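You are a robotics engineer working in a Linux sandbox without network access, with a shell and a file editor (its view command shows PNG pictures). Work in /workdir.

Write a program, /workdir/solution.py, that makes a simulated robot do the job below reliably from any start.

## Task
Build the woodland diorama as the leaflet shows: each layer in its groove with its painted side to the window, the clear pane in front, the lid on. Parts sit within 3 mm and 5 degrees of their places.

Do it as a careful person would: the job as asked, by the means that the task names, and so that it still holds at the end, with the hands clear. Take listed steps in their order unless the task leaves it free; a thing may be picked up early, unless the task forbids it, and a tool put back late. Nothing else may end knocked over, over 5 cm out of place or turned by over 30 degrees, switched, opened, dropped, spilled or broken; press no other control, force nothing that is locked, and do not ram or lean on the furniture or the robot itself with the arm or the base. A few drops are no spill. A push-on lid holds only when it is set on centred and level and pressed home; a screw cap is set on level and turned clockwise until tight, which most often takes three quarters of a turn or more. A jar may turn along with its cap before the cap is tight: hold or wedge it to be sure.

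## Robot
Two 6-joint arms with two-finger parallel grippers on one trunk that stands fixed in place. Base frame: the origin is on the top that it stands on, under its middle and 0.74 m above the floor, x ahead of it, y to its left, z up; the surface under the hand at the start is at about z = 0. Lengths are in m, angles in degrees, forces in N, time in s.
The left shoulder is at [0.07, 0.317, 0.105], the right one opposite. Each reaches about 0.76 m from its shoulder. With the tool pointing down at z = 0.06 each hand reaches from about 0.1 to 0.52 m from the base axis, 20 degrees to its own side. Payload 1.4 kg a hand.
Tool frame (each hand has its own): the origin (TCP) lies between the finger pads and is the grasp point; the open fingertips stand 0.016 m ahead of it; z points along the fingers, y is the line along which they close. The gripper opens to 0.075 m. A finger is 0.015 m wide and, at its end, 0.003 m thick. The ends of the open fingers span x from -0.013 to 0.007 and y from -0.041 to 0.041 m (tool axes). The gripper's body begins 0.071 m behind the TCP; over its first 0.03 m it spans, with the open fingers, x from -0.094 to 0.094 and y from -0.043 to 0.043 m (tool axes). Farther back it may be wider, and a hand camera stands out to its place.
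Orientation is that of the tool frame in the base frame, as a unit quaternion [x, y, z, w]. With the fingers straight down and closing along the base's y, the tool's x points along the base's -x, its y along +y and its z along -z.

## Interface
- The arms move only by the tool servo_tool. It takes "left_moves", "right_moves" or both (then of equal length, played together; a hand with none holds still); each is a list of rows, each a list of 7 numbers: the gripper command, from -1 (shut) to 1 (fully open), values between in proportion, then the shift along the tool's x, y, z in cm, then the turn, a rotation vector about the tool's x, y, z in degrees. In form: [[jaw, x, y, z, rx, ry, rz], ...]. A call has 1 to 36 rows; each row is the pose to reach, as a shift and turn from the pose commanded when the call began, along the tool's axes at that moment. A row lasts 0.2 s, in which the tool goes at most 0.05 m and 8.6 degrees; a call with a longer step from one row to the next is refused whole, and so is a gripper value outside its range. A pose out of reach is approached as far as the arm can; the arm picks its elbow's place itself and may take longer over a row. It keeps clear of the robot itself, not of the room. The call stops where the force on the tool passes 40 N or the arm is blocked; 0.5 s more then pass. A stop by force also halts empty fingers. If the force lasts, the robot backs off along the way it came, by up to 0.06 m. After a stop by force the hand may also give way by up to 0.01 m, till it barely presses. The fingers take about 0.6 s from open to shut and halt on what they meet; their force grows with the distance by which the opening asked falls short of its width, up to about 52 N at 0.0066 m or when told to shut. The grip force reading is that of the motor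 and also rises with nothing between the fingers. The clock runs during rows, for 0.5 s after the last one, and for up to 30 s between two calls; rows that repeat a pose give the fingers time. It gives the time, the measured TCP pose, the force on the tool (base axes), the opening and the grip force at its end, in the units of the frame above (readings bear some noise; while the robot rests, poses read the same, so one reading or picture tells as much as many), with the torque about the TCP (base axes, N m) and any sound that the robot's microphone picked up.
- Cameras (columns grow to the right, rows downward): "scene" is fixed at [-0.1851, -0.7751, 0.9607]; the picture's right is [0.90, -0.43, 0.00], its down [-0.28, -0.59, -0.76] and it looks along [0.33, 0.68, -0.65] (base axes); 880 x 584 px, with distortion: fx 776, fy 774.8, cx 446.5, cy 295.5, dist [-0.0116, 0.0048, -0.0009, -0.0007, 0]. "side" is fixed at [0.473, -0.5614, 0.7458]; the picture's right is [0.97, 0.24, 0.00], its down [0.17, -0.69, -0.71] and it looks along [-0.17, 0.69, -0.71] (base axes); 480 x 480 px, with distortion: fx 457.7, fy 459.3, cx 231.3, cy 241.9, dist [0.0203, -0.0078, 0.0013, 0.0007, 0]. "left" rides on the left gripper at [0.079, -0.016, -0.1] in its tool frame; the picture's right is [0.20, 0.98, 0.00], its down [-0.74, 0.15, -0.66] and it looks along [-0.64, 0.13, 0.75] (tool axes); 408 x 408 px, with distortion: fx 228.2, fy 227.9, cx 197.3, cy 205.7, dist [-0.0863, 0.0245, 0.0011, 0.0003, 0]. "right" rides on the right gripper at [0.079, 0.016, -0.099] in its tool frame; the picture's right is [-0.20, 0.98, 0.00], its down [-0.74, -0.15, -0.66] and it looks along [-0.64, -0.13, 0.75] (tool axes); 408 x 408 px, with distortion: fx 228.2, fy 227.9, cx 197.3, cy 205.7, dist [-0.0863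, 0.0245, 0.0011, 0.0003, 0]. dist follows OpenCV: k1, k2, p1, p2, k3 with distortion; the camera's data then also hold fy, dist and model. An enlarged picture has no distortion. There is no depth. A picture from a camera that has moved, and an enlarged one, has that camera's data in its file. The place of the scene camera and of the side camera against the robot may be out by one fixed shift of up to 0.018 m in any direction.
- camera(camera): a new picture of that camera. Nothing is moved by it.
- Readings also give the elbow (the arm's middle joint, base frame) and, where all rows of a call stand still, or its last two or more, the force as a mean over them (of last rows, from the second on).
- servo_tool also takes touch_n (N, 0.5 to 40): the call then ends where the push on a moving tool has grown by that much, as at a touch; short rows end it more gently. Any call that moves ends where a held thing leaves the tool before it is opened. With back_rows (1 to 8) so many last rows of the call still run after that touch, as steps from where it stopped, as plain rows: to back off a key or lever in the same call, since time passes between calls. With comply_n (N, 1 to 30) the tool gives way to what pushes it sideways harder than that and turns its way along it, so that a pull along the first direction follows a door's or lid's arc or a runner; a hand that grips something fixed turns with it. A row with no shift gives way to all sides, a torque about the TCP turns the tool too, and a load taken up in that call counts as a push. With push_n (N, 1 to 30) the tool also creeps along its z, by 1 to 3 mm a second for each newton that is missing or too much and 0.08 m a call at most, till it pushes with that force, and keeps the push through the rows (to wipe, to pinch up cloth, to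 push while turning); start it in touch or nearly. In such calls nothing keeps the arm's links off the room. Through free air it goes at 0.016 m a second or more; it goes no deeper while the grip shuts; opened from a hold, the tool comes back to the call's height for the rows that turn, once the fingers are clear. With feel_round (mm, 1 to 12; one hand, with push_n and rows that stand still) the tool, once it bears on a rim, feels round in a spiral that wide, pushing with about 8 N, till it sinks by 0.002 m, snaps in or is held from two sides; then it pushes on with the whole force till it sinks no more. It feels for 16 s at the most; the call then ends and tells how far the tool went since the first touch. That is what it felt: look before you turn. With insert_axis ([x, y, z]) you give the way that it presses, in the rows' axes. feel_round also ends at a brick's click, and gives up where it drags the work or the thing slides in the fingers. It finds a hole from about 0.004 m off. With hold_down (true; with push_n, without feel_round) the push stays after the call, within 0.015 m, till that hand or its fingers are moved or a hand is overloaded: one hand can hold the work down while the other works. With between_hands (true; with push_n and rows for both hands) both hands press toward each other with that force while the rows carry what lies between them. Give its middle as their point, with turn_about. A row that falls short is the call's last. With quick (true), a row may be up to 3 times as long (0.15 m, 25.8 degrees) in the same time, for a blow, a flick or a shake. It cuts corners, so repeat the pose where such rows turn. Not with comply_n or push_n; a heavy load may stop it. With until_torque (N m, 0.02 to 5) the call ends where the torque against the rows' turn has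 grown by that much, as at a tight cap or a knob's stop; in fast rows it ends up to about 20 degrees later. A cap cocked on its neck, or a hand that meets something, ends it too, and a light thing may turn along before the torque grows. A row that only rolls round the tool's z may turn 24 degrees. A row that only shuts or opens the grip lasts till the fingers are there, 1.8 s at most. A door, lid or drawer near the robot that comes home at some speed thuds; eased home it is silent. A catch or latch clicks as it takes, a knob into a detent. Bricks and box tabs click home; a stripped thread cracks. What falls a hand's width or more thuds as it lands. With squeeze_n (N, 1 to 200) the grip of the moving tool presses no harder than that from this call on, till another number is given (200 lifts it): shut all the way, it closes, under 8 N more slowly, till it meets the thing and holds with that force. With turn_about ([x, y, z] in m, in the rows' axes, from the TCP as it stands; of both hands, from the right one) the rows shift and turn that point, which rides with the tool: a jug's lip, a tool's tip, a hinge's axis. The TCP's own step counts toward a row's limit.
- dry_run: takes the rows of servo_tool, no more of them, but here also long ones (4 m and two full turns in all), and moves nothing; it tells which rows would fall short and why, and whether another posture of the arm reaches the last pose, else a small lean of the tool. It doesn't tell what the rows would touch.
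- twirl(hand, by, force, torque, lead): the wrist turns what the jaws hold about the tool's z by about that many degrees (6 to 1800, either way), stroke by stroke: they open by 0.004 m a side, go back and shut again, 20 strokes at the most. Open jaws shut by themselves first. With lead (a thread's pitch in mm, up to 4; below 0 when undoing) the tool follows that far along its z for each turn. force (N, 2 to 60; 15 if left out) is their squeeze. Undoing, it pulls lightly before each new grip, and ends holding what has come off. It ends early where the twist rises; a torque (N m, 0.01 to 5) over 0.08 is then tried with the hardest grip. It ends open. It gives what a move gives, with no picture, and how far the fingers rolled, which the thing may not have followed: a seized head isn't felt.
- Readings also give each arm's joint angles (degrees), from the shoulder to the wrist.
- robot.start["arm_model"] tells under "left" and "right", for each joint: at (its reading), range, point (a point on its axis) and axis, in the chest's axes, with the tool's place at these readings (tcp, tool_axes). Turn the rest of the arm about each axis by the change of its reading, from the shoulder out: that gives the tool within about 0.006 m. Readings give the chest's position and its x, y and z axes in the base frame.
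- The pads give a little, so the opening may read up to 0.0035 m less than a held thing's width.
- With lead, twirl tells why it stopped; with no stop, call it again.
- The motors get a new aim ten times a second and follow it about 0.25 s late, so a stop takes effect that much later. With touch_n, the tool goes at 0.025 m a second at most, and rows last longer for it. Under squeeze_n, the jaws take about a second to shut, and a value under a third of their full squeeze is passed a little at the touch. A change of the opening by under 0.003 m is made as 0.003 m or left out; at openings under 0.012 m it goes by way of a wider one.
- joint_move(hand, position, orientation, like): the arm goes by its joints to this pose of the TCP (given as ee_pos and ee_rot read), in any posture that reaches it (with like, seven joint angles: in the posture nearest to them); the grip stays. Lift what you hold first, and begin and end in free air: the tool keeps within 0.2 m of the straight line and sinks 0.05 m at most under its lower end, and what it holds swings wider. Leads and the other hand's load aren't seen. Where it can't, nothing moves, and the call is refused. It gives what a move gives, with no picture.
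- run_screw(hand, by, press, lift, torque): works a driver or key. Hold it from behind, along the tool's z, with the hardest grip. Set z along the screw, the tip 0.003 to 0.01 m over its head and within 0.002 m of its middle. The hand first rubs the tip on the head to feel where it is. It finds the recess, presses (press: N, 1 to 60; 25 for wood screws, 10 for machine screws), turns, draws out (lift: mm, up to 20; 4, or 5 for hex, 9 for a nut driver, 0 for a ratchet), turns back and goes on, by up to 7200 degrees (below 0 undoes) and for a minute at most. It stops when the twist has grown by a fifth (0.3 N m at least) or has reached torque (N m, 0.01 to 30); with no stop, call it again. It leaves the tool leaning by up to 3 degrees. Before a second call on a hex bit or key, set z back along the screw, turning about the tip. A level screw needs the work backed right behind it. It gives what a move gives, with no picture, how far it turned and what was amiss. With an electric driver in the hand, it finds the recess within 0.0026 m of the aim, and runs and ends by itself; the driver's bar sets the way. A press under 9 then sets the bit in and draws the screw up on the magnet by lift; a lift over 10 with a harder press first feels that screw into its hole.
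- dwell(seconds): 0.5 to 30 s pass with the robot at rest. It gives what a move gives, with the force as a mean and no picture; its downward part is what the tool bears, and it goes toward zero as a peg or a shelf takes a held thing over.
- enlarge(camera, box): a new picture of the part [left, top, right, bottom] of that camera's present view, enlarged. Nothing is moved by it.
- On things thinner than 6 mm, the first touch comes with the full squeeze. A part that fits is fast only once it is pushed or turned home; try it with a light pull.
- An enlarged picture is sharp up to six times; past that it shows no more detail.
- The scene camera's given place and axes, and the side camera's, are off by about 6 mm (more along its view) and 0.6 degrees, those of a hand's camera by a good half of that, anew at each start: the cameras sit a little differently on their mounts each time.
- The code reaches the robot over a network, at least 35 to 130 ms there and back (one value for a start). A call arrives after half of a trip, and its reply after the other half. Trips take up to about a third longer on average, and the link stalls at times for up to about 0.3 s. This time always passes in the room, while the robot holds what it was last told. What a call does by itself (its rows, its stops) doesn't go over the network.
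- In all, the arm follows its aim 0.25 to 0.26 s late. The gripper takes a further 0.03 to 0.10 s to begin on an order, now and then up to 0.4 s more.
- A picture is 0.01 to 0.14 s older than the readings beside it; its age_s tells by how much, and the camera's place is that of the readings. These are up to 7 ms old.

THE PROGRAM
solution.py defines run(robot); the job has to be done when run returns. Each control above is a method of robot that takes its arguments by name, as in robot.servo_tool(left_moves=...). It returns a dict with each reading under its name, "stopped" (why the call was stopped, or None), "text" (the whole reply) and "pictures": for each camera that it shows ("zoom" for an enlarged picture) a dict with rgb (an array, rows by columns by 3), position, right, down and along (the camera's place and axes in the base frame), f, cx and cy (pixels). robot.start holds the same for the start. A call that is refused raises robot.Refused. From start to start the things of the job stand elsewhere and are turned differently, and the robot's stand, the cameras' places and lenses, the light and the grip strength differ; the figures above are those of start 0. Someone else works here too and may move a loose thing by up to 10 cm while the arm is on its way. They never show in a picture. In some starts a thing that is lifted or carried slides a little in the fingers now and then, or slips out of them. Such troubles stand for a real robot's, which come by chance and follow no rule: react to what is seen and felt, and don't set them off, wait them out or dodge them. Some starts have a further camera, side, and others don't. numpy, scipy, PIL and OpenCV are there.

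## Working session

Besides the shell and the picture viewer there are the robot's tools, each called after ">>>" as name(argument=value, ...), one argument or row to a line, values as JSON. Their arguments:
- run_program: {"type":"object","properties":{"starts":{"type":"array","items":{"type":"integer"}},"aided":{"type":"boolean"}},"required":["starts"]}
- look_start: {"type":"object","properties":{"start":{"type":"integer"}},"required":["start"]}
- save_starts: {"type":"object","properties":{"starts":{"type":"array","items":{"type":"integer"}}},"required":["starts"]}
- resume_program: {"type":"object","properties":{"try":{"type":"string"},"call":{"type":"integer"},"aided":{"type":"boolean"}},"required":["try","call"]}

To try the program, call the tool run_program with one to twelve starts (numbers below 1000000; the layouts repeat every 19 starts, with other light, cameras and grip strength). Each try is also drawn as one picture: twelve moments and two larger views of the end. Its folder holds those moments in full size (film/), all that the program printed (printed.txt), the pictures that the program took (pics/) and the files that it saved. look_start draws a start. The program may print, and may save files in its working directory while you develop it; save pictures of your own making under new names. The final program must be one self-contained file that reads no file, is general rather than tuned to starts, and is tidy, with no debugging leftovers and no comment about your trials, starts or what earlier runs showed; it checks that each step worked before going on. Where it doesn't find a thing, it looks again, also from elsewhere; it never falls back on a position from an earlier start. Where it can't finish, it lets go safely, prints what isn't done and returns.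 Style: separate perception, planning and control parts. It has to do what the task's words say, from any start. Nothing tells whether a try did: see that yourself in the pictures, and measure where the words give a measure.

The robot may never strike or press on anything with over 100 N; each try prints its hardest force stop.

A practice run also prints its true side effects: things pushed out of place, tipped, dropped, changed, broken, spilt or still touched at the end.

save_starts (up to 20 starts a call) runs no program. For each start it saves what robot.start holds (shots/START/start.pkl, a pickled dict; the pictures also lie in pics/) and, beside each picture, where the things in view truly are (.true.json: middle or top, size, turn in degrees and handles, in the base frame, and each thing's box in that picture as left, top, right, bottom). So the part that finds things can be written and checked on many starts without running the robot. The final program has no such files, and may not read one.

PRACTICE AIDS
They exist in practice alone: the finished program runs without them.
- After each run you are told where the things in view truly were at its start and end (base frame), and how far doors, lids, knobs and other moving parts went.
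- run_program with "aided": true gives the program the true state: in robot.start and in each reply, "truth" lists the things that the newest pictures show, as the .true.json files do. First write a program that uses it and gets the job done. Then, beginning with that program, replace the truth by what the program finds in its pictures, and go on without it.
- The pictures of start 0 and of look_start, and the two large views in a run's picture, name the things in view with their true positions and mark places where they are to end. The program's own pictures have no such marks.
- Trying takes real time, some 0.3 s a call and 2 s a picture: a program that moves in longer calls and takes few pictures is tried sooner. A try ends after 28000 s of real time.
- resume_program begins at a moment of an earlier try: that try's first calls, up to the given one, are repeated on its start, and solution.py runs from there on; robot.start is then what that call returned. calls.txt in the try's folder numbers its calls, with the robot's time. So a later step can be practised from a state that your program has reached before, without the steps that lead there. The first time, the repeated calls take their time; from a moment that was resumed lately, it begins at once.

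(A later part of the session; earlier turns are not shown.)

```bash
cd /workdir && wc -l src/*.py && cat src/h_rescue.py && cat src/k_hands.py
```

```text
   131 src/a_geometry.py
   107 src/b_kin.py
   193 src/c_kit.py
    83 src/d_view.py
   262 src/e_edges.py
   212 src/e_fallen.py
   210 src/f_world.py
   159 src/g_eyes.py
   469 src/h_plan.py
   146 src/h_rescue.py
    64 src/h_upright.py
   115 src/i_arms.py
   207 src/j_scout.py
   167 src/k_hands.py
   122 src/l_job.py
  2647 total


# ======================================================================
# Planning: picking up a layer that has fallen
# ======================================================================

# ways: the tool's poses on the part, from afar to the grip. held: its pose there once the part hangs in the fingers.
# press: how far the fingertips are pushed on into the ground if they get down to it.
Holds = namedtuple("Holds", "ways held opening press costs")
# lift: the shift that frees the part.
Rescue = namedtuple("Rescue", "cost hand way held opening press lift")
GRAZING = 0.003


def rim_frames(count):
    """Random frames on a layer's outline: x along it, z outward, y out of either face."""
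    quarter, half = RANDOM.integers(4, size=count), np.array([LAYER_HALF, LAYER_HEIGHT / 2])
    along = RANDOM.uniform(-1, 1, count) * (half[quarter % 2] - 0.008)
    return (shift(z=LAYER_HEIGHT / 2) @ turn("y", 90 * quarter) @ shift(along, 0, half[1 - quarter % 2])
            @ turn("z", RANDOM.choice((0, 180), count)))


def rim_holds(opening=0.024, count=90000):
    """Pinches on the faces. Where the gap under the rim is small, the tool is pitched and one finger scoops."""
    tilt, pitch = RANDOM.normal(0, 22, count).clip(-60, 60), RANDOM.uniform(-25, 50, count).clip(0)
    overlap, under = 0.004 * 6 ** RANDOM.random(count), RANDOM.uniform(-0.006, 0.009, count).clip(0.003 * (pitch < 25))
    rims, inward = rim_frames(count) @ turn("y", 180), turn("y", tilt)
    depth = shift(z=overlap - FINGERTIP) @ turn("z", RANDOM.choice((0, 180), count))
    tools = shift(y=-LAYER_FACE - under) @ turn("x", pitch) @ inward @ shift(y=opening / 2) @ depth
    before = pose(-(overlap + 0.005)[:, None] * inward[:, :3, 2]) @ tools
    ways = np.concatenate([before[:, None] @ shift(z=[-BACK_OFF, -0.008, -0.002]), tools[:, None]], 1, dtype=np.float32)
    astride = apply(tools, (0, 0, FINGERTIP))[:, 1] + opening / 2 * np.abs(tools[:, 1, 1]) > LAYER_FACE + 0.002
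    lever = np.linalg.norm(rims[:, :3, 3] - LAYER_HEIGHT / 2 * UP, axis=1)
    costs = (tilt / 40) ** 2 * (1 + pitch / 20) + np.sqrt(pitch) / 2 + 0.03 / overlap - 200 * under + 20 * lever
    return Holds((np.float32(rims[:, None]) @ ways)[astride], (rims @ inward @ depth)[astride], opening, 0.0, costs[astride])


@lru_cache(maxsize=None)
def room_map(name):
    """How far each mm of a layer's plane, from 0.1 m before its origin on, is from its material."""
    steps, eye = np.arange(-100, 150) / 1000, np.array([0, -100.0, 0])
    free = np.isinf(FALLEN_MODELS[name].first_hit(eye, corners(steps, [0], steps) - eye)[0]).reshape(len(steps), -1)
    return cv2.distanceTransform(np.uint8(free), cv2.DIST_L2, 5) / 1000


def room_at(name, points):
    cells = np.int32(1000 * points + 100.5).clip(0, len(room_map(name)) - 1)
    return room_map(name)[cells[..., 0], cells[..., 2]]


def bar_holds(name, opening, count=12000):
    """Pinches across a bar of the frame, with one finger in the window."""
    rims, steps = rim_frames(count), np.arange(1, 50) / 1000
    width = steps[(room_at(name, apply(rims, -steps[:, None] * UP)) > 0).argmax(1)]
    fitting = np.abs(opening - width - 0.019) < 0.007
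    rims, width, count = rims[fitting], width[fitting], fitting.sum()
    tilt, pitch = RANDOM.normal(0, (22, 7), (count, 2)).clip(-45, 45).T
    through, fingers = RANDOM.uniform(-0.006, 0.008, count).clip(0), finger_balls(opening)
    tools = turn("x", 90) @ turn("z", RANDOM.choice((0, 180), count)) @ turn("x", pitch) @ turn("y", tilt)
    tips = move_balls(tools @ shift(z=-FINGERTIP), fingers[fingers[:, 2] > PINCH])
    rise = (tips[..., 3] - tips[..., 1]).max(1) - LAYER_FACE - through
    tools = rims @ shift(0, rise, -width / 2) @ tools @ shift(z=-FINGERTIP)
    balls = move_balls(tools, fingers)
    room = np.hypot(room_at(name, balls[..., :3]), (np.abs(balls[..., 1]) - LAYER_FACE).clip(0)) - balls[..., 3]
    free = room.min(1) > 0.0015
    costs = 4 + (tilt / 30) ** 2 + (pitch / 6) ** 2 - 300 * through + 600 * (0.004 - room.min(1)).clip(0)
    return Holds(tools[free, None] @ shift(z=[-BACK_OFF, -0.018, -0.008, 0]), tools[free], opening, GRAZING, costs[free])


def reachable_holds(space, placed, holds, count=12):
    """The cheapest holds that an arm can get to, each with its cost. The fingertips may graze what is below."""
    joints = solve_joints(space.hand, placed @ holds.ways[:, -1])
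    order = np.nonzero(joint_margin(joints) > 0)[0]
    costs = holds.costs[order] + (12 - space.margin(joints[order])).clip(0) / 4
    tips, needed, found = space.gripper[space.gripper[:, 2] > PINCH][::2], GRAZING + 0.0005 - holds.press / 2, []
    for batch in np.array_split(np.argsort(costs), len(order) // 150 + 1) if len(order) else ():
        ways = shift(z=[0, 0, GRAZING, GRAZING]) @ placed @ holds.ways[order[batch]]
        joints = solve_joints(space.hand, ways)
        clearance = np.where(space.margin(joints).min(1) > 3, space.block_gaps(move_balls(ways[:, -1], tips)), -1)
        for step in -1, 0, 2, 1:
            hopeful = clearance > needed
            if hopeful.any():
                clearance[hopeful] = np.minimum(clearance[hopeful], space.clearance(joints[hopeful, step]))
        found += [(order[index], costs[index]) for index in batch[clearance > needed]]
        if len(found) >= count:
            break
    return found[:count]


def best_lift(space, name, tool, held):
    """The shift that frees a part best from a pose of the tool, and its cost."""
    normal = (tool @ inverse(held))[:3, 1]
    slants = np.r_[np.outer((0, -0.15, 0.15, -0.5, 0.5), normal), np.c_[circle(0.5)[::2], np.zeros(6)]]
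    lifts = np.concatenate([length * unit(UP + slants) for length in (0.03, 0.06, 0.09, 0.13)])
    tools = pose(lifts[:, None] * np.array([[0.2], [0.6], [1]])) @ tool
    joints = solve_joints(space.hand, tools)
    easy = space.margin(joints).min(1) > 2
    if not easy.any():
        return UP, BARRED
    gaps = space.block_gaps(move_balls(tools[easy] @ inverse(held), part_balls(name)))
    costs = ((gaps < 0) @ (0.5, 1, 10) + 150 * (0.02 - gaps[:, -1]).clip(0) + 12 * (1 - unit(lifts[easy])[:, 2])
             + BARRED * (space.clearance(joints[easy]).min(1) < 0.002))
    return lifts[easy][costs.argmin()], costs.min()


def slotted_stand(world, name):
    """The stand in one of whose slots a fallen layer has landed upright, or None."""
    for stand, slots in SLOTS.items():
        placed = world.relative(name, stand)
        x, y, z = placed[:3, 3]
        if placed[2, 2] > 0.995 and abs(x) < 0.06 and np.abs(slots - y).min() < 0.004 and abs(z - BOARD_TOP) < 0.004:
            return stand
    return None


def stands_touching(world, name):
    """Those of the case, the rack and the board in which a fallen layer may be wedged."""
    def touches(stand):
        points, bounds = apply(world.relative(name, stand), part_balls(name)[:, :3]), MODELS[stand].bounds
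        return ((points > bounds.min(0)) & (points < bounds.max(0))).all(1).any()

    return [stand for stand in ("case", *SLOTS) if name in LAYERS and touches(stand)]


def grounded(world, name):
    """A loose part's pose, raised or lowered a little so that it just touches what it rests on."""
    rises = np.linspace(-0.004, 0.004, 17)
    poses = shift(z=rises) @ world.pose(name)
    gaps = Space(world, "left", 0.0, [name]).block_gaps(move_balls(poses, part_balls(name)))
    return poses[(np.abs(gaps) + 0.3 * np.abs(rises)).argmin()]


def plan_rescue(world, name):
    """The best way for either hand to pick up a layer, wherever it lies or leans."""
    placed, options = grounded(world, name), []
    for holds, hand in product([rim_holds(), bar_holds(name, 0.028), bar_holds(name, 0.042)], HANDS):
        space = Space(world, hand, holds.opening, (name, OTHER[hand]))
        for index, cost in reachable_holds(space, placed, holds):
            tool = placed @ holds.ways[index, -1]
            lift, lift_cost = best_lift(space, name, tool, holds.held[index])
            press = holds.press * (space.block_gaps(move_balls(shift(z=-0.0015) @ tool, space.gripper)) < 0)
            options.append(Rescue(cost + lift_cost, hand, holds.ways[index], holds.held[index], holds.opening, press, lift))
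    best = min(options, key=lambda option: option.cost, default=None)
    if best is None or best.cost >= BARRED:
        raise NoWay(f"the fingers cannot get at the {name}")
    return best


# ======================================================================
# Control: handling the parts
# ======================================================================

LIGHT_SQUEEZE, FACE_PINCH = 15, 0.005


class Hands:
    def __init__(self, world, scout, arms):
        self.world, self.scout, self.arms = world, scout, arms
        self.tried = {name: [] for name in SEATS}

    def close_on(self, hand, name):
        """Shut the fingers on a part, and make sure that it is between them."""
        world = self.world
        before = world.relative(name, hand)
        self.arms.open_to(hand, 0.0)
        if self.arms.empty(hand) or not -0.003 < handling_of(name).width - self.arms.width(hand) < 0.0037:
            raise Trouble(f"the fingers missed the {name}")
        if name == "lid":
            knob = apply(before, (0, 0, KNOB_MIDDLE))
            world.put(name, hand, shift(y=-knob[1]) @ before, spread(2, 3))
        else:
            normal = before[:3, 1]
            flat = twist_to_pose(np.r_[0, 0, 0, np.cross(normal, (0, np.sign(normal[1]), 0))]) @ before
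            world.put(name, hand, shift(y=-flat[1, 3]) @ flat, spread((2, 0.3, 2), (0.3, 1, 0.4)))

    def back_off(self, hand, name):
        """Let go and withdraw. A finger that reaches through a layer's window has little room."""
        arms, wide = self.arms, handling_of(name).wide
        arms.open_to(hand, arms.width(hand) + 0.016 if FACE_PINCH < arms.width(hand) < 0.033 else wide)
        arms.glide(hand, [self.world.pose(hand) @ shift(z=-BACK_OFF)], CAREFUL)

    def lift(self, hand, name, way, stands):
        """Raise a part from the first of some poses of the tool. If one of some stands comes along, put it back."""
        self.arms.glide(hand, way[1:], GENTLE)
        if self.arms.empty(hand):
            raise Trouble(f"the {name} did not come along")
        for stand in stands:
            if self.scout.in_place(stand) is False:
                self.arms.glide(hand, way[-2::-1], GENTLE)
                self.back_off(hand, name)
                raise Trouble(f"the {name} sticks in the {stand}")

    def pick(self, name):
        """Take a part that stands upright. If that fails, the part is left there and the hand withdraws."""
        world, scout, arms, handling = self.world, self.scout, self.arms, handling_of(name)
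        hand, tool = choose_grip(world, name, self.tried[name])
        self.tried[name].append((hand, tool))
        stand, free = world.things[name], len(handling.lifting) - 1
        group = [stand.parent, name] if stand.parent else [name]
        track = lifting_track(world, hand, name, tool)
        scout.post_watcher(hand, name, tool, solve_joints(hand, track[[0, -1]]))
        arms.open_to(hand, handling.wide)
        arms.travel(hand, solve_joints(hand, track[free]))
        world.doubt(group[0], NUDGED)
        scout.confirm(group, hand)
        track = lifting_track(world, hand, name, tool)
        try:
            arms.glide(hand, track[free::-1], CAREFUL)
            scout.confirm(group, hand)
            track = lifting_track(world, hand, name, tool)
            arms.settle(hand, track[0])
            self.close_on(hand, name)
            self.lift(hand, name, track[:4], group[:-1])
        except Trouble:
            arms.open_to(hand, handling.wide)
            if world.holder(name):
                world.put(name, *stand, IN_SLOT)
            arms.glide(hand, track[3:free + 1], CAREFUL)
            raise
        arms.glide(hand, track[4:], CAREFUL)

    def pick_up(self, name, rescue, squeeze):
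        """Take a fallen thing in whatever way the fingers can get at it."""
        world, scout, arms = self.world, self.scout, self.arms
        hand, way = rescue.hand, world.pose(name) @ rescue.way
        arms.travel(OTHER[hand], viewpoint(world, OTHER[hand], world.outline(name), lambda ways: ways[:, 2],
                                           solve_joints(hand, way[[0, -1]])))
        arms.open_to(hand, rescue.opening)
        arms.travel(hand, solve_joints(hand, way[0]))
        world.doubt(name, NUDGED)
        scout.confirm([name], hand, 2)
        try:
            arms.glide(hand, world.pose(name) @ rescue.way[:2], CAREFUL)
            scout.confirm([name], hand, 2)
            way = world.pose(name) @ rescue.way
            arms.settle(hand, way[1])
            arms.glide(hand, shift(z=-rescue.press) @ way[2:], GENTLE)
            if not rescue.press:
                arms.settle(hand, way[-1])
            arms.open_to(hand, 0.0, squeeze)
            if arms.empty(hand):
                raise Trouble(f"the fingers missed the {name}")
        except Trouble:
            arms.open_to(hand, rescue.opening)
            arms.glide(hand, way[2::-1], CAREFUL)
            raise
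        world.put(name, hand, inverse(rescue.held), 3 * ROUGHLY)
        self.lift(hand, name, [way[-1], pose(rescue.lift) @ way[-1]], stands_touching(world, name))
        if arms.width(hand) < FACE_PINCH:
            arms.open_to(hand, 0.0)

    def hand_over(self, name):
        """Pass a layer to the other hand, in the air between the arms."""
        world, scout, arms, giver = self.world, self.scout, self.arms, self.world.holder(name)
        taker = OTHER[giver]
        place, tool = plan_handover(world, giver, name)
        arms.open_to(taker, LAYER_HANDLING.wide)
        arms.park(taker)
        arms.travel(giver, solve_joints(giver, place @ world.relative(giver, name)))
        arms.travel(taker, solve_joints(taker, place @ tool @ shift(z=-BACK_OFF)))
        scout.watch(name, giver, wanted=3)
        try:
            arms.glide(taker, world.pose(name) @ tool @ shift(z=[-BACK_OFF, 0]), CAREFUL)
            scout.watch(name, giver)
            arms.settle(taker, world.pose(name) @ tool)
            self.close_on(taker, name)
        finally:
            self.back_off(OTHER[world.holder(name)], name)
        arms.park(giver)

    def way_in(self, hand, name):
        track = seating_track(self.world, hand, name, self.world.relative(hand, name))
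        if track is None:
            raise NoWay(f"this grip does not take the {name} to its place")
        return track

    def seat(self, name):
        """Lower a held part into its place under the cameras, and let go."""
        world, scout, arms, handling = self.world, self.scout, self.arms, handling_of(name)
        hand = world.holder(name)
        scout.post_watcher(hand, name, world.relative(hand, name))
        arms.travel(hand, solve_joints(hand, self.way_in(hand, name)[-1]))
        scout.post_watcher(hand, name, world.relative(hand, name))
        world.doubt("case", NUDGED)
        scout.watch(name, OTHER[hand], ["case"])
        track = self.way_in(hand, name)
        arms.glide(hand, track[:-4:-1], GENTLE)
        try:
            scout.watch(name, OTHER[hand], ["case"])
            track = self.way_in(hand, name)
            arms.settle(hand, track[-3], apply(world.relative(name, hand), MODELS[name].feet))
            arms.glide(hand, track[-4:-6:-1], GENTLE)
            scout.watch(name, OTHER[hand], ["case"])
            if (np.abs(world.off_seat(name)) > (0.004, 0.003, handling.seating[-4][0] - 0.003)).any():
                raise Trouble(f"the {name} caught on the rim")
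            track = self.way_in(hand, name)
        except Trouble:
            arms.glide(hand, track[-3:], CAREFUL)
            raise
        arms.glide(hand, track[-6::-1], GENTLE)
        arms.open_to(hand, handling.narrow)
        world.put(name, "case", SEATS[name], LET_GO)
        arms.glide(hand, track[1:3], CAREFUL)

    def set_down(self, name):
        """Stand the case, or lay a part, on a free bit of the table."""
        world, arms, hand = self.world, self.arms, self.world.holder(name)
        above, tool = standing_way(world) if name == "case" else laying_way(world, name)
        arms.park(OTHER[hand])
        arms.travel(hand, solve_joints(hand, above), CAREFUL)
        arms.glide(hand, [shift(z=-HOVER) @ tool], GENTLE)
        world.put(name, None, world.pose(name), ROUGHLY)
        self.back_off(hand, name)
```

```bash
cd /workdir && cat src/l_job.py && cat src/j_scout.py
```

```text
# ======================================================================
# Control: the job, step by step
# ======================================================================

ATTEMPTS, MOST_REGRIPS = 12, 4


def persist(name, step, recover):
    """Try a step on a thing until it works, recovering from each setback."""
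    for attempt in range(ATTEMPTS):
        try:
            if attempt:
                recover(name)
            return step(name)
        except Trouble as trouble:
            print(f"Setback: {trouble}.")
    raise Hopeless(f"the {name} could not be put in place")


class Job:
    def __init__(self, robot):
        self.world = World(robot.start)
        self.eyes, self.arms = Eyes(robot, self.world), Arms(robot, self.world)
        self.scout = Scout(self.world, self.eyes, self.arms)
        self.hands = Hands(self.world, self.scout, self.arms)
        self.done = []

    def check_seated(self, name):
        watcher = max(HANDS, key=lambda hand: self.eyes.marks_in_view(hand, name))
        self.scout.confirm(["case", name], watcher, 2)
        if self.world.off_seat(name)[:, 2].max() > 0.0028:
            raise Trouble(f"the {name} is not home")
        self.world.put(name, "case", SEATS[name], SEATED)

    def take_stock(self, name):
        """After some trouble, find out anew where things are."""
        world, scout, hand = self.world, self.scout, self.world.holder(name)
        if hand and self.arms.empty(hand):
            world.put(name, None, shift(z=-0.03) @ world.pose(name), ROUGHLY)
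        parent = world.things[name].parent
        if parent in HANDS:
            if name != "case":
                scout.locate("case")
            world.doubt_grip(name)
            if not self.eyes.look([name], scout.cameras(hand), 2)[0]:
                scout.find_in_fingers(name, hand)
            return
        if parent in SLOTS:
            scout.locate(parent)
            scout.locate("case")
            near = hands_by_nearness(world.middle(name))[0]
            scout.point_camera(near, name, 0.5)
            if self.eyes.look([parent, name], scout.cameras(near))[1]:
                return
        scout.find_fallen(name)
        if name in SEATS and np.less(gap(world.relative(name, "case"), SEATS[name]), (0.005, 4)).all():
            world.put(name, "case", SEATS[name], LET_GO)
        elif name in LAYERS and (stand := slotted_stand(world, name)):
            world.put(name, stand, world.relative(name, stand), IN_SLOT)

    def retrieve(self, name):
        """Pick a fallen layer up."""
        rescue = plan_rescue(self.world, name)
        self.hands.pick_up(name, rescue, LIGHT_SQUEEZE)
        self.scout.find_in_fingers(name, rescue.hand)

    def install(self, name):
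        """Take a part from wherever it is now to its seat."""
        world, hands = self.world, self.hands
        for _ in range(MOST_REGRIPS + 2):
            self.scout.inspect_case()
            parent = world.things[name].parent
            if parent == "case":
                return self.check_seated(name)
            if parent not in HANDS:
                step = hands.pick if parent or name == "lid" else self.retrieve
            elif seating_track(world, parent, name, world.relative(parent, name)) is None:
                step = hands.set_down if name == "lid" else hands.hand_over
            else:
                step = hands.seat
            step(name)
        raise Trouble(f"no grip has taken the {name} to its place")

    def stand_up(self, name):
        """Get the case upright, with its window toward the robot."""
        for _ in range(MOST_REGRIPS):
            if not self.world.holder(name):
                self.scout.inspect_case()
                if faces_robot(self.world.pose(name)):
                    return
                self.hands.pick_up(name, plan_case_lift(self.world), FULL_SQUEEZE)
            self.scout.watch(name, OTHER[self.world.holder(name)], wanted=3)
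            self.hands.set_down(name)
            self.scout.find_fallen(name)
        raise Trouble("no grip has stood the case up")

    def build(self):
        self.scout.survey()
        persist("case", self.stand_up, self.take_stock)
        for name in SEATS:
            persist(name, self.install, self.take_stock)
            self.done.append(name)

    def finish(self):
        """Lay down whatever is still held, and take the hands clear."""
        for name in filter(self.world.holder, list(self.world.things)):
            with suppress(Trouble):
                self.hands.set_down(name)
        for hand in HANDS:
            with suppress(Trouble):
                self.arms.park(hand)


def run(robot):
    job = Job(robot)
    try:
        job.build()
    except (Trouble, Hopeless) as reason:
        print(f"Gave up: {reason}. Not in place: " + ", ".join(name for name in SEATS if name not in job.done) + ".")
    job.finish()


# ======================================================================
# Control: taking the cameras to where they can see things
# ======================================================================

FAINTEST_FIND = 0.03


def hands_by_nearness(point):
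    return HANDS if point[1] > 0 else HANDS[::-1]


class Scout:
    def __init__(self, world, eyes, arms):
        self.world, self.eyes, self.arms = world, eyes, arms

    def cameras(self, first):
        return [first, OTHER[first], *self.eyes.fixed]

    def survey(self):
        """Find everything, learn how the arms are bent, and tell the layers apart."""
        world, eyes = self.world, self.eyes
        for camera in eyes.fixed:
            eyes.take_in(world.cameras[camera])
        for hand in HANDS:
            above = solve_joints(hand, shift(z=0.025) @ world.pose(hand))
            self.arms.follow({hand: [above, raised(above[0])]}, BRISK)
        self.overview()
        self.find_the_rest()
        glimpses = [glimpse for hand in HANDS for glimpse in self.calibrate(hand)]
        for camera, name in product(eyes.fixed, SLOTS):
            if eyes.marks_in_view(camera, name) > 4 * FEWEST_MARKS:
                view = eyes.close_up(camera, [name] + world.riders(name))
                if eyes.measure(view, name):
                    glimpses.append(eyes.glimpse(view))
        eyes.name_layers(glimpses)

    def overview(self):
        for camera in self.eyes.fixed:
            self.eyes.take_in(self.eyes.whole(camera))

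    def scan(self, hand, patch, way):
        """Search a patch of the room with a hand's camera, from about some direction."""
        with suppress(NoWay):
            self.arms.travel(hand, viewpoint(self.world, hand, patch, lambda ways: 2 * ways @ way))
        self.eyes.take_in(self.eyes.whole(hand))

    def find_the_rest(self):
        """Let the hands' cameras search for what the fixed ones have not shown."""
        world = self.world
        for y, hand in product((0.2, 0.45, 0.0), HANDS):
            if world.missing:
                self.scan(hand, corners((0.2, 0.45), both(0.1), (0, 0.1)) + (0, SIDE[hand] * y, 0), UP)
        if world.missing == {"case"}:
            world.put("case", None, between_stands(world), ON_TABLE)
            self.find_fallen("case")
        if world.missing:
            raise Trouble("not found: " + ", ".join(world.missing))
        for hand in HANDS:
            if "leaflet" not in world.things:
                self.scan(hand, corners((0.5, 0.65), both(0.25), (0, 0.25)) + (0, world.middle("case")[1], 0), (-0.8, 0, 0.6))

    def calibrate(self, hand):
        """Show a hand's camera the case and a stand, anew if they do not agree on how the arm is bent. Gives its glimpses."""
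        world, eyes = self.world, self.eyes
        for attempt, slant in enumerate((0.8, 0.4, 1.1)):
            if attempt:
                self.arms.park(hand)
                world.forget_bend(hand)
                self.overview()
            glimpses, agreed = [], True
            for name in "case", max(SLOTS, key=lambda stand: SIDE[hand] * world.pose(stand)[1, 3]):
                self.point_camera(hand, name, slant)
                view = eyes.whole(hand)
                agreed &= name not in eyes.take_in(view, name)
                glimpses.append(eyes.glimpse(view))
            if agreed:
                break
        return glimpses

    def point_camera(self, hand, name, slant=0.8):
        """Look at a thing from its front and from above. A hand that holds something only gets out of the way."""
        world = self.world
        if world.riders(hand):
            return self.arms.park(hand)
        wanted = unit(UP - slant * world.pose(name)[:3, 1])
        points = np.concatenate([world.outline(part) for part in [name] + world.riders(name)])
        with suppress(NoWay):
            self.arms.travel(hand, viewpoint(world, hand, points, lambda ways: 3 * ways @ wanted))

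    def post_watcher(self, hand, name, tool, postures=()):
        """Put the other hand out of the way, where its camera will see the part go into the case."""
        world = self.world
        entry = world.pose("case") @ SEATS[name] @ shift(z=handling_of(name).seating[-3][0])
        points = np.r_[apply(entry, MODELS[name].bounds), world.outline("case")[1::2]]
        track, front = seating_track(world, hand, name, tool), -entry[:3, 1]
        postures = [*postures, *(() if track is None else solve_joints(hand, track[[-1, 0, -3]]))]
        self.arms.travel(OTHER[hand], viewpoint(world, OTHER[hand], points,
                                                lambda ways: 3 * (ways @ front).clip(None, 0.65), postures))

    def confirm(self, names, first_camera, wanted=1):
        for name, seen in zip(names, self.eyes.look(names, self.cameras(first_camera), wanted)):
            if not seen:
                raise Trouble(f"the {name} is not where it was expected")

    def watch(self, name, first_camera, beside=(), wanted=2):
        """Measure a held part, which may have slid in the fingers, and the things beside it."""
        self.world.doubt_grip(name)
        self.confirm([*beside, name], first_camera, wanted)

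    def views_of(self, name):
        """Pictures from the cameras as they stand, then from elsewhere."""
        eyes, hands = self.eyes, hands_by_nearness(self.world.middle(name))
        yield from map(eyes.whole, [*eyes.fixed, *hands])
        for slant, hand in product((0.8, 0.1), hands):
            self.point_camera(hand, name, slant)
            yield from map(eyes.whole, [hand, *eyes.fixed])

    def in_place(self, name):
        """Whether the case or a stand is about where it was; None if no camera can tell."""
        self.world.doubt(name, NUDGED)
        cameras = self.cameras(hands_by_nearness(self.world.middle(name))[0])
        return self.eyes.look([name], cameras, fewest_marks=5 * FEWEST_MARKS)[0]

    def locate(self, name):
        """Make sure where the case or a stand is, and search for it if it was moved."""
        if not self.in_place(name):
            self.find_standing(name)
        self.world.missing.discard(name)

    def find_standing(self, name):
        self.world.missing.add(name)
        if not any(self.eyes.search(view, name) for view in self.views_of(name)):
            raise Trouble(f"the {name} is not to be found")

    def inspect_case(self):
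        """Whenever the case has been found anew, make sure of its front and of its grooves."""
        if "case" not in self.world.inspected:
            for hand in sorted(HANDS, key=lambda hand: not self.world.riders(hand)):
                self.point_camera(hand, "case")
            self.eyes.tell_lookalikes_apart()

    def find_in_fingers(self, name, hand):
        """Show a held part to the other hand's camera, and find out how it hangs."""
        world, eyes, arms, other = self.world, self.eyes, self.arms, OTHER[hand]
        arms.park(other)
        arms.travel(hand, showing_posture(world, hand, name))
        glimpses, face = [], world.pose(name)[:3, 1]
        for slant in 0.9, 0.6:
            with suppress(NoWay):
                arms.travel(other, viewpoint(world, other, world.outline(name),
                                             lambda ways: -6 * np.abs(np.abs(ways @ face) - slant)))
            glimpses += [eyes.glimpse(eyes.enlarged(camera, world.middle(name) + corners(*[both(0.08)] * 3)))
                         for camera in self.cameras(other)[:1 if glimpses else None]]
        found = find_part(name, glimpses, InFingers(world.pose(name), apply(world.pose(hand), PINCH * UP)))[0]
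        world.put(name, hand, inverse(world.pose(hand)) @ found, ROUGHLY)
        self.confirm([name], other, 3)

    def look_round(self, site, reach, earlier):
        """Glimpses of a place from directions that differ from each other and from those of earlier glimpses."""
        world, eyes, glimpses = self.world, self.eyes, []
        patch = np.r_[site + corners(*[(-reach, 0, reach)] * 2, [0]), site + corners(both(0.05), both(0.05), [0.07])]
        near, far = hands_by_nearness(site)
        for step, hand in enumerate([near, far if abs(site[1]) < 0.3 else near]):
            used = unit([seen.camera_pose(view.camera)[:3, 3] - site for view, seen in earlier + glimpses
                         if view.camera in HANDS] + [-UP])
            with suppress(NoWay):
                self.arms.travel(hand, viewpoint(
                    world, hand, patch, lambda ways: 6 * ways[:, 2].clip(None, 0.8) - 8 * (ways @ used.T).max(1).clip(0.7),
                    distance=0.17 + 1.5 * reach))
            for camera in [hand, *eyes.fixed][:None if step else 1]:
                view = eyes.enlarged(camera, site + 1.3 * (patch - site))
                eyes.take_in(view)
                glimpses.append(eyes.glimpse(view))
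        return glimpses

    def search_site(self, name, site):
        """Look at a site from afar, then closely at whatever seems to be the part. Gives its pose, or None."""
        glimpses, aim = self.look_round(site, 0.18, []), np.full(3, np.inf)
        for _ in range(4):
            found, score = find_part(name, glimpses, OnGround(FALLEN_MODELS[name], self.world.bodies(name), site))
            middle = apply(found, FALLEN_MODELS[name].middle)
            if np.linalg.norm(middle - aim) < 0.04:
                return found if score > FAINTEST_FIND else None
            glimpses, aim = glimpses[:4] + glimpses[4:][-4:] + self.look_round(middle, 0.08, glimpses), middle
        return None

    def find_fallen(self, name):
        """Search for a part round the place where it was last, then over the rest of the table."""
        world, site = self.world, self.world.middle(name) * (1, 1, 0)
        for hand in hands_by_nearness(site):
            self.arms.park(hand)
            self.arms.open_to(hand, 0.0)
        others = sorted(corners((0.1, 0.35), (-0.45, -0.15, 0.15, 0.45), [0]), key=lambda other: np.linalg.norm(other - site))
        with world.lacking(name):
            finds = (self.search_site(name, place) for place in [site, *others])
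            found = next((find for find in finds if find is not None), None)
        if found is None:
            raise Hopeless(f"the {name} has fallen out of sight")
        if name in EITHER_WAY_ROUND and found[:3, 0] @ world.pose("case")[:3, 0] < 0:
            found = found @ turn("z", 180)
        if name == "case" and upright(found):
            world.put(name, None, on_table(*found[:2, 3], heading(found)), ON_TABLE / 3)
        else:
            world.put(name, None, found, ROUGHLY)
        self.confirm([name], hands_by_nearness(world.middle(name))[0], 2)
```

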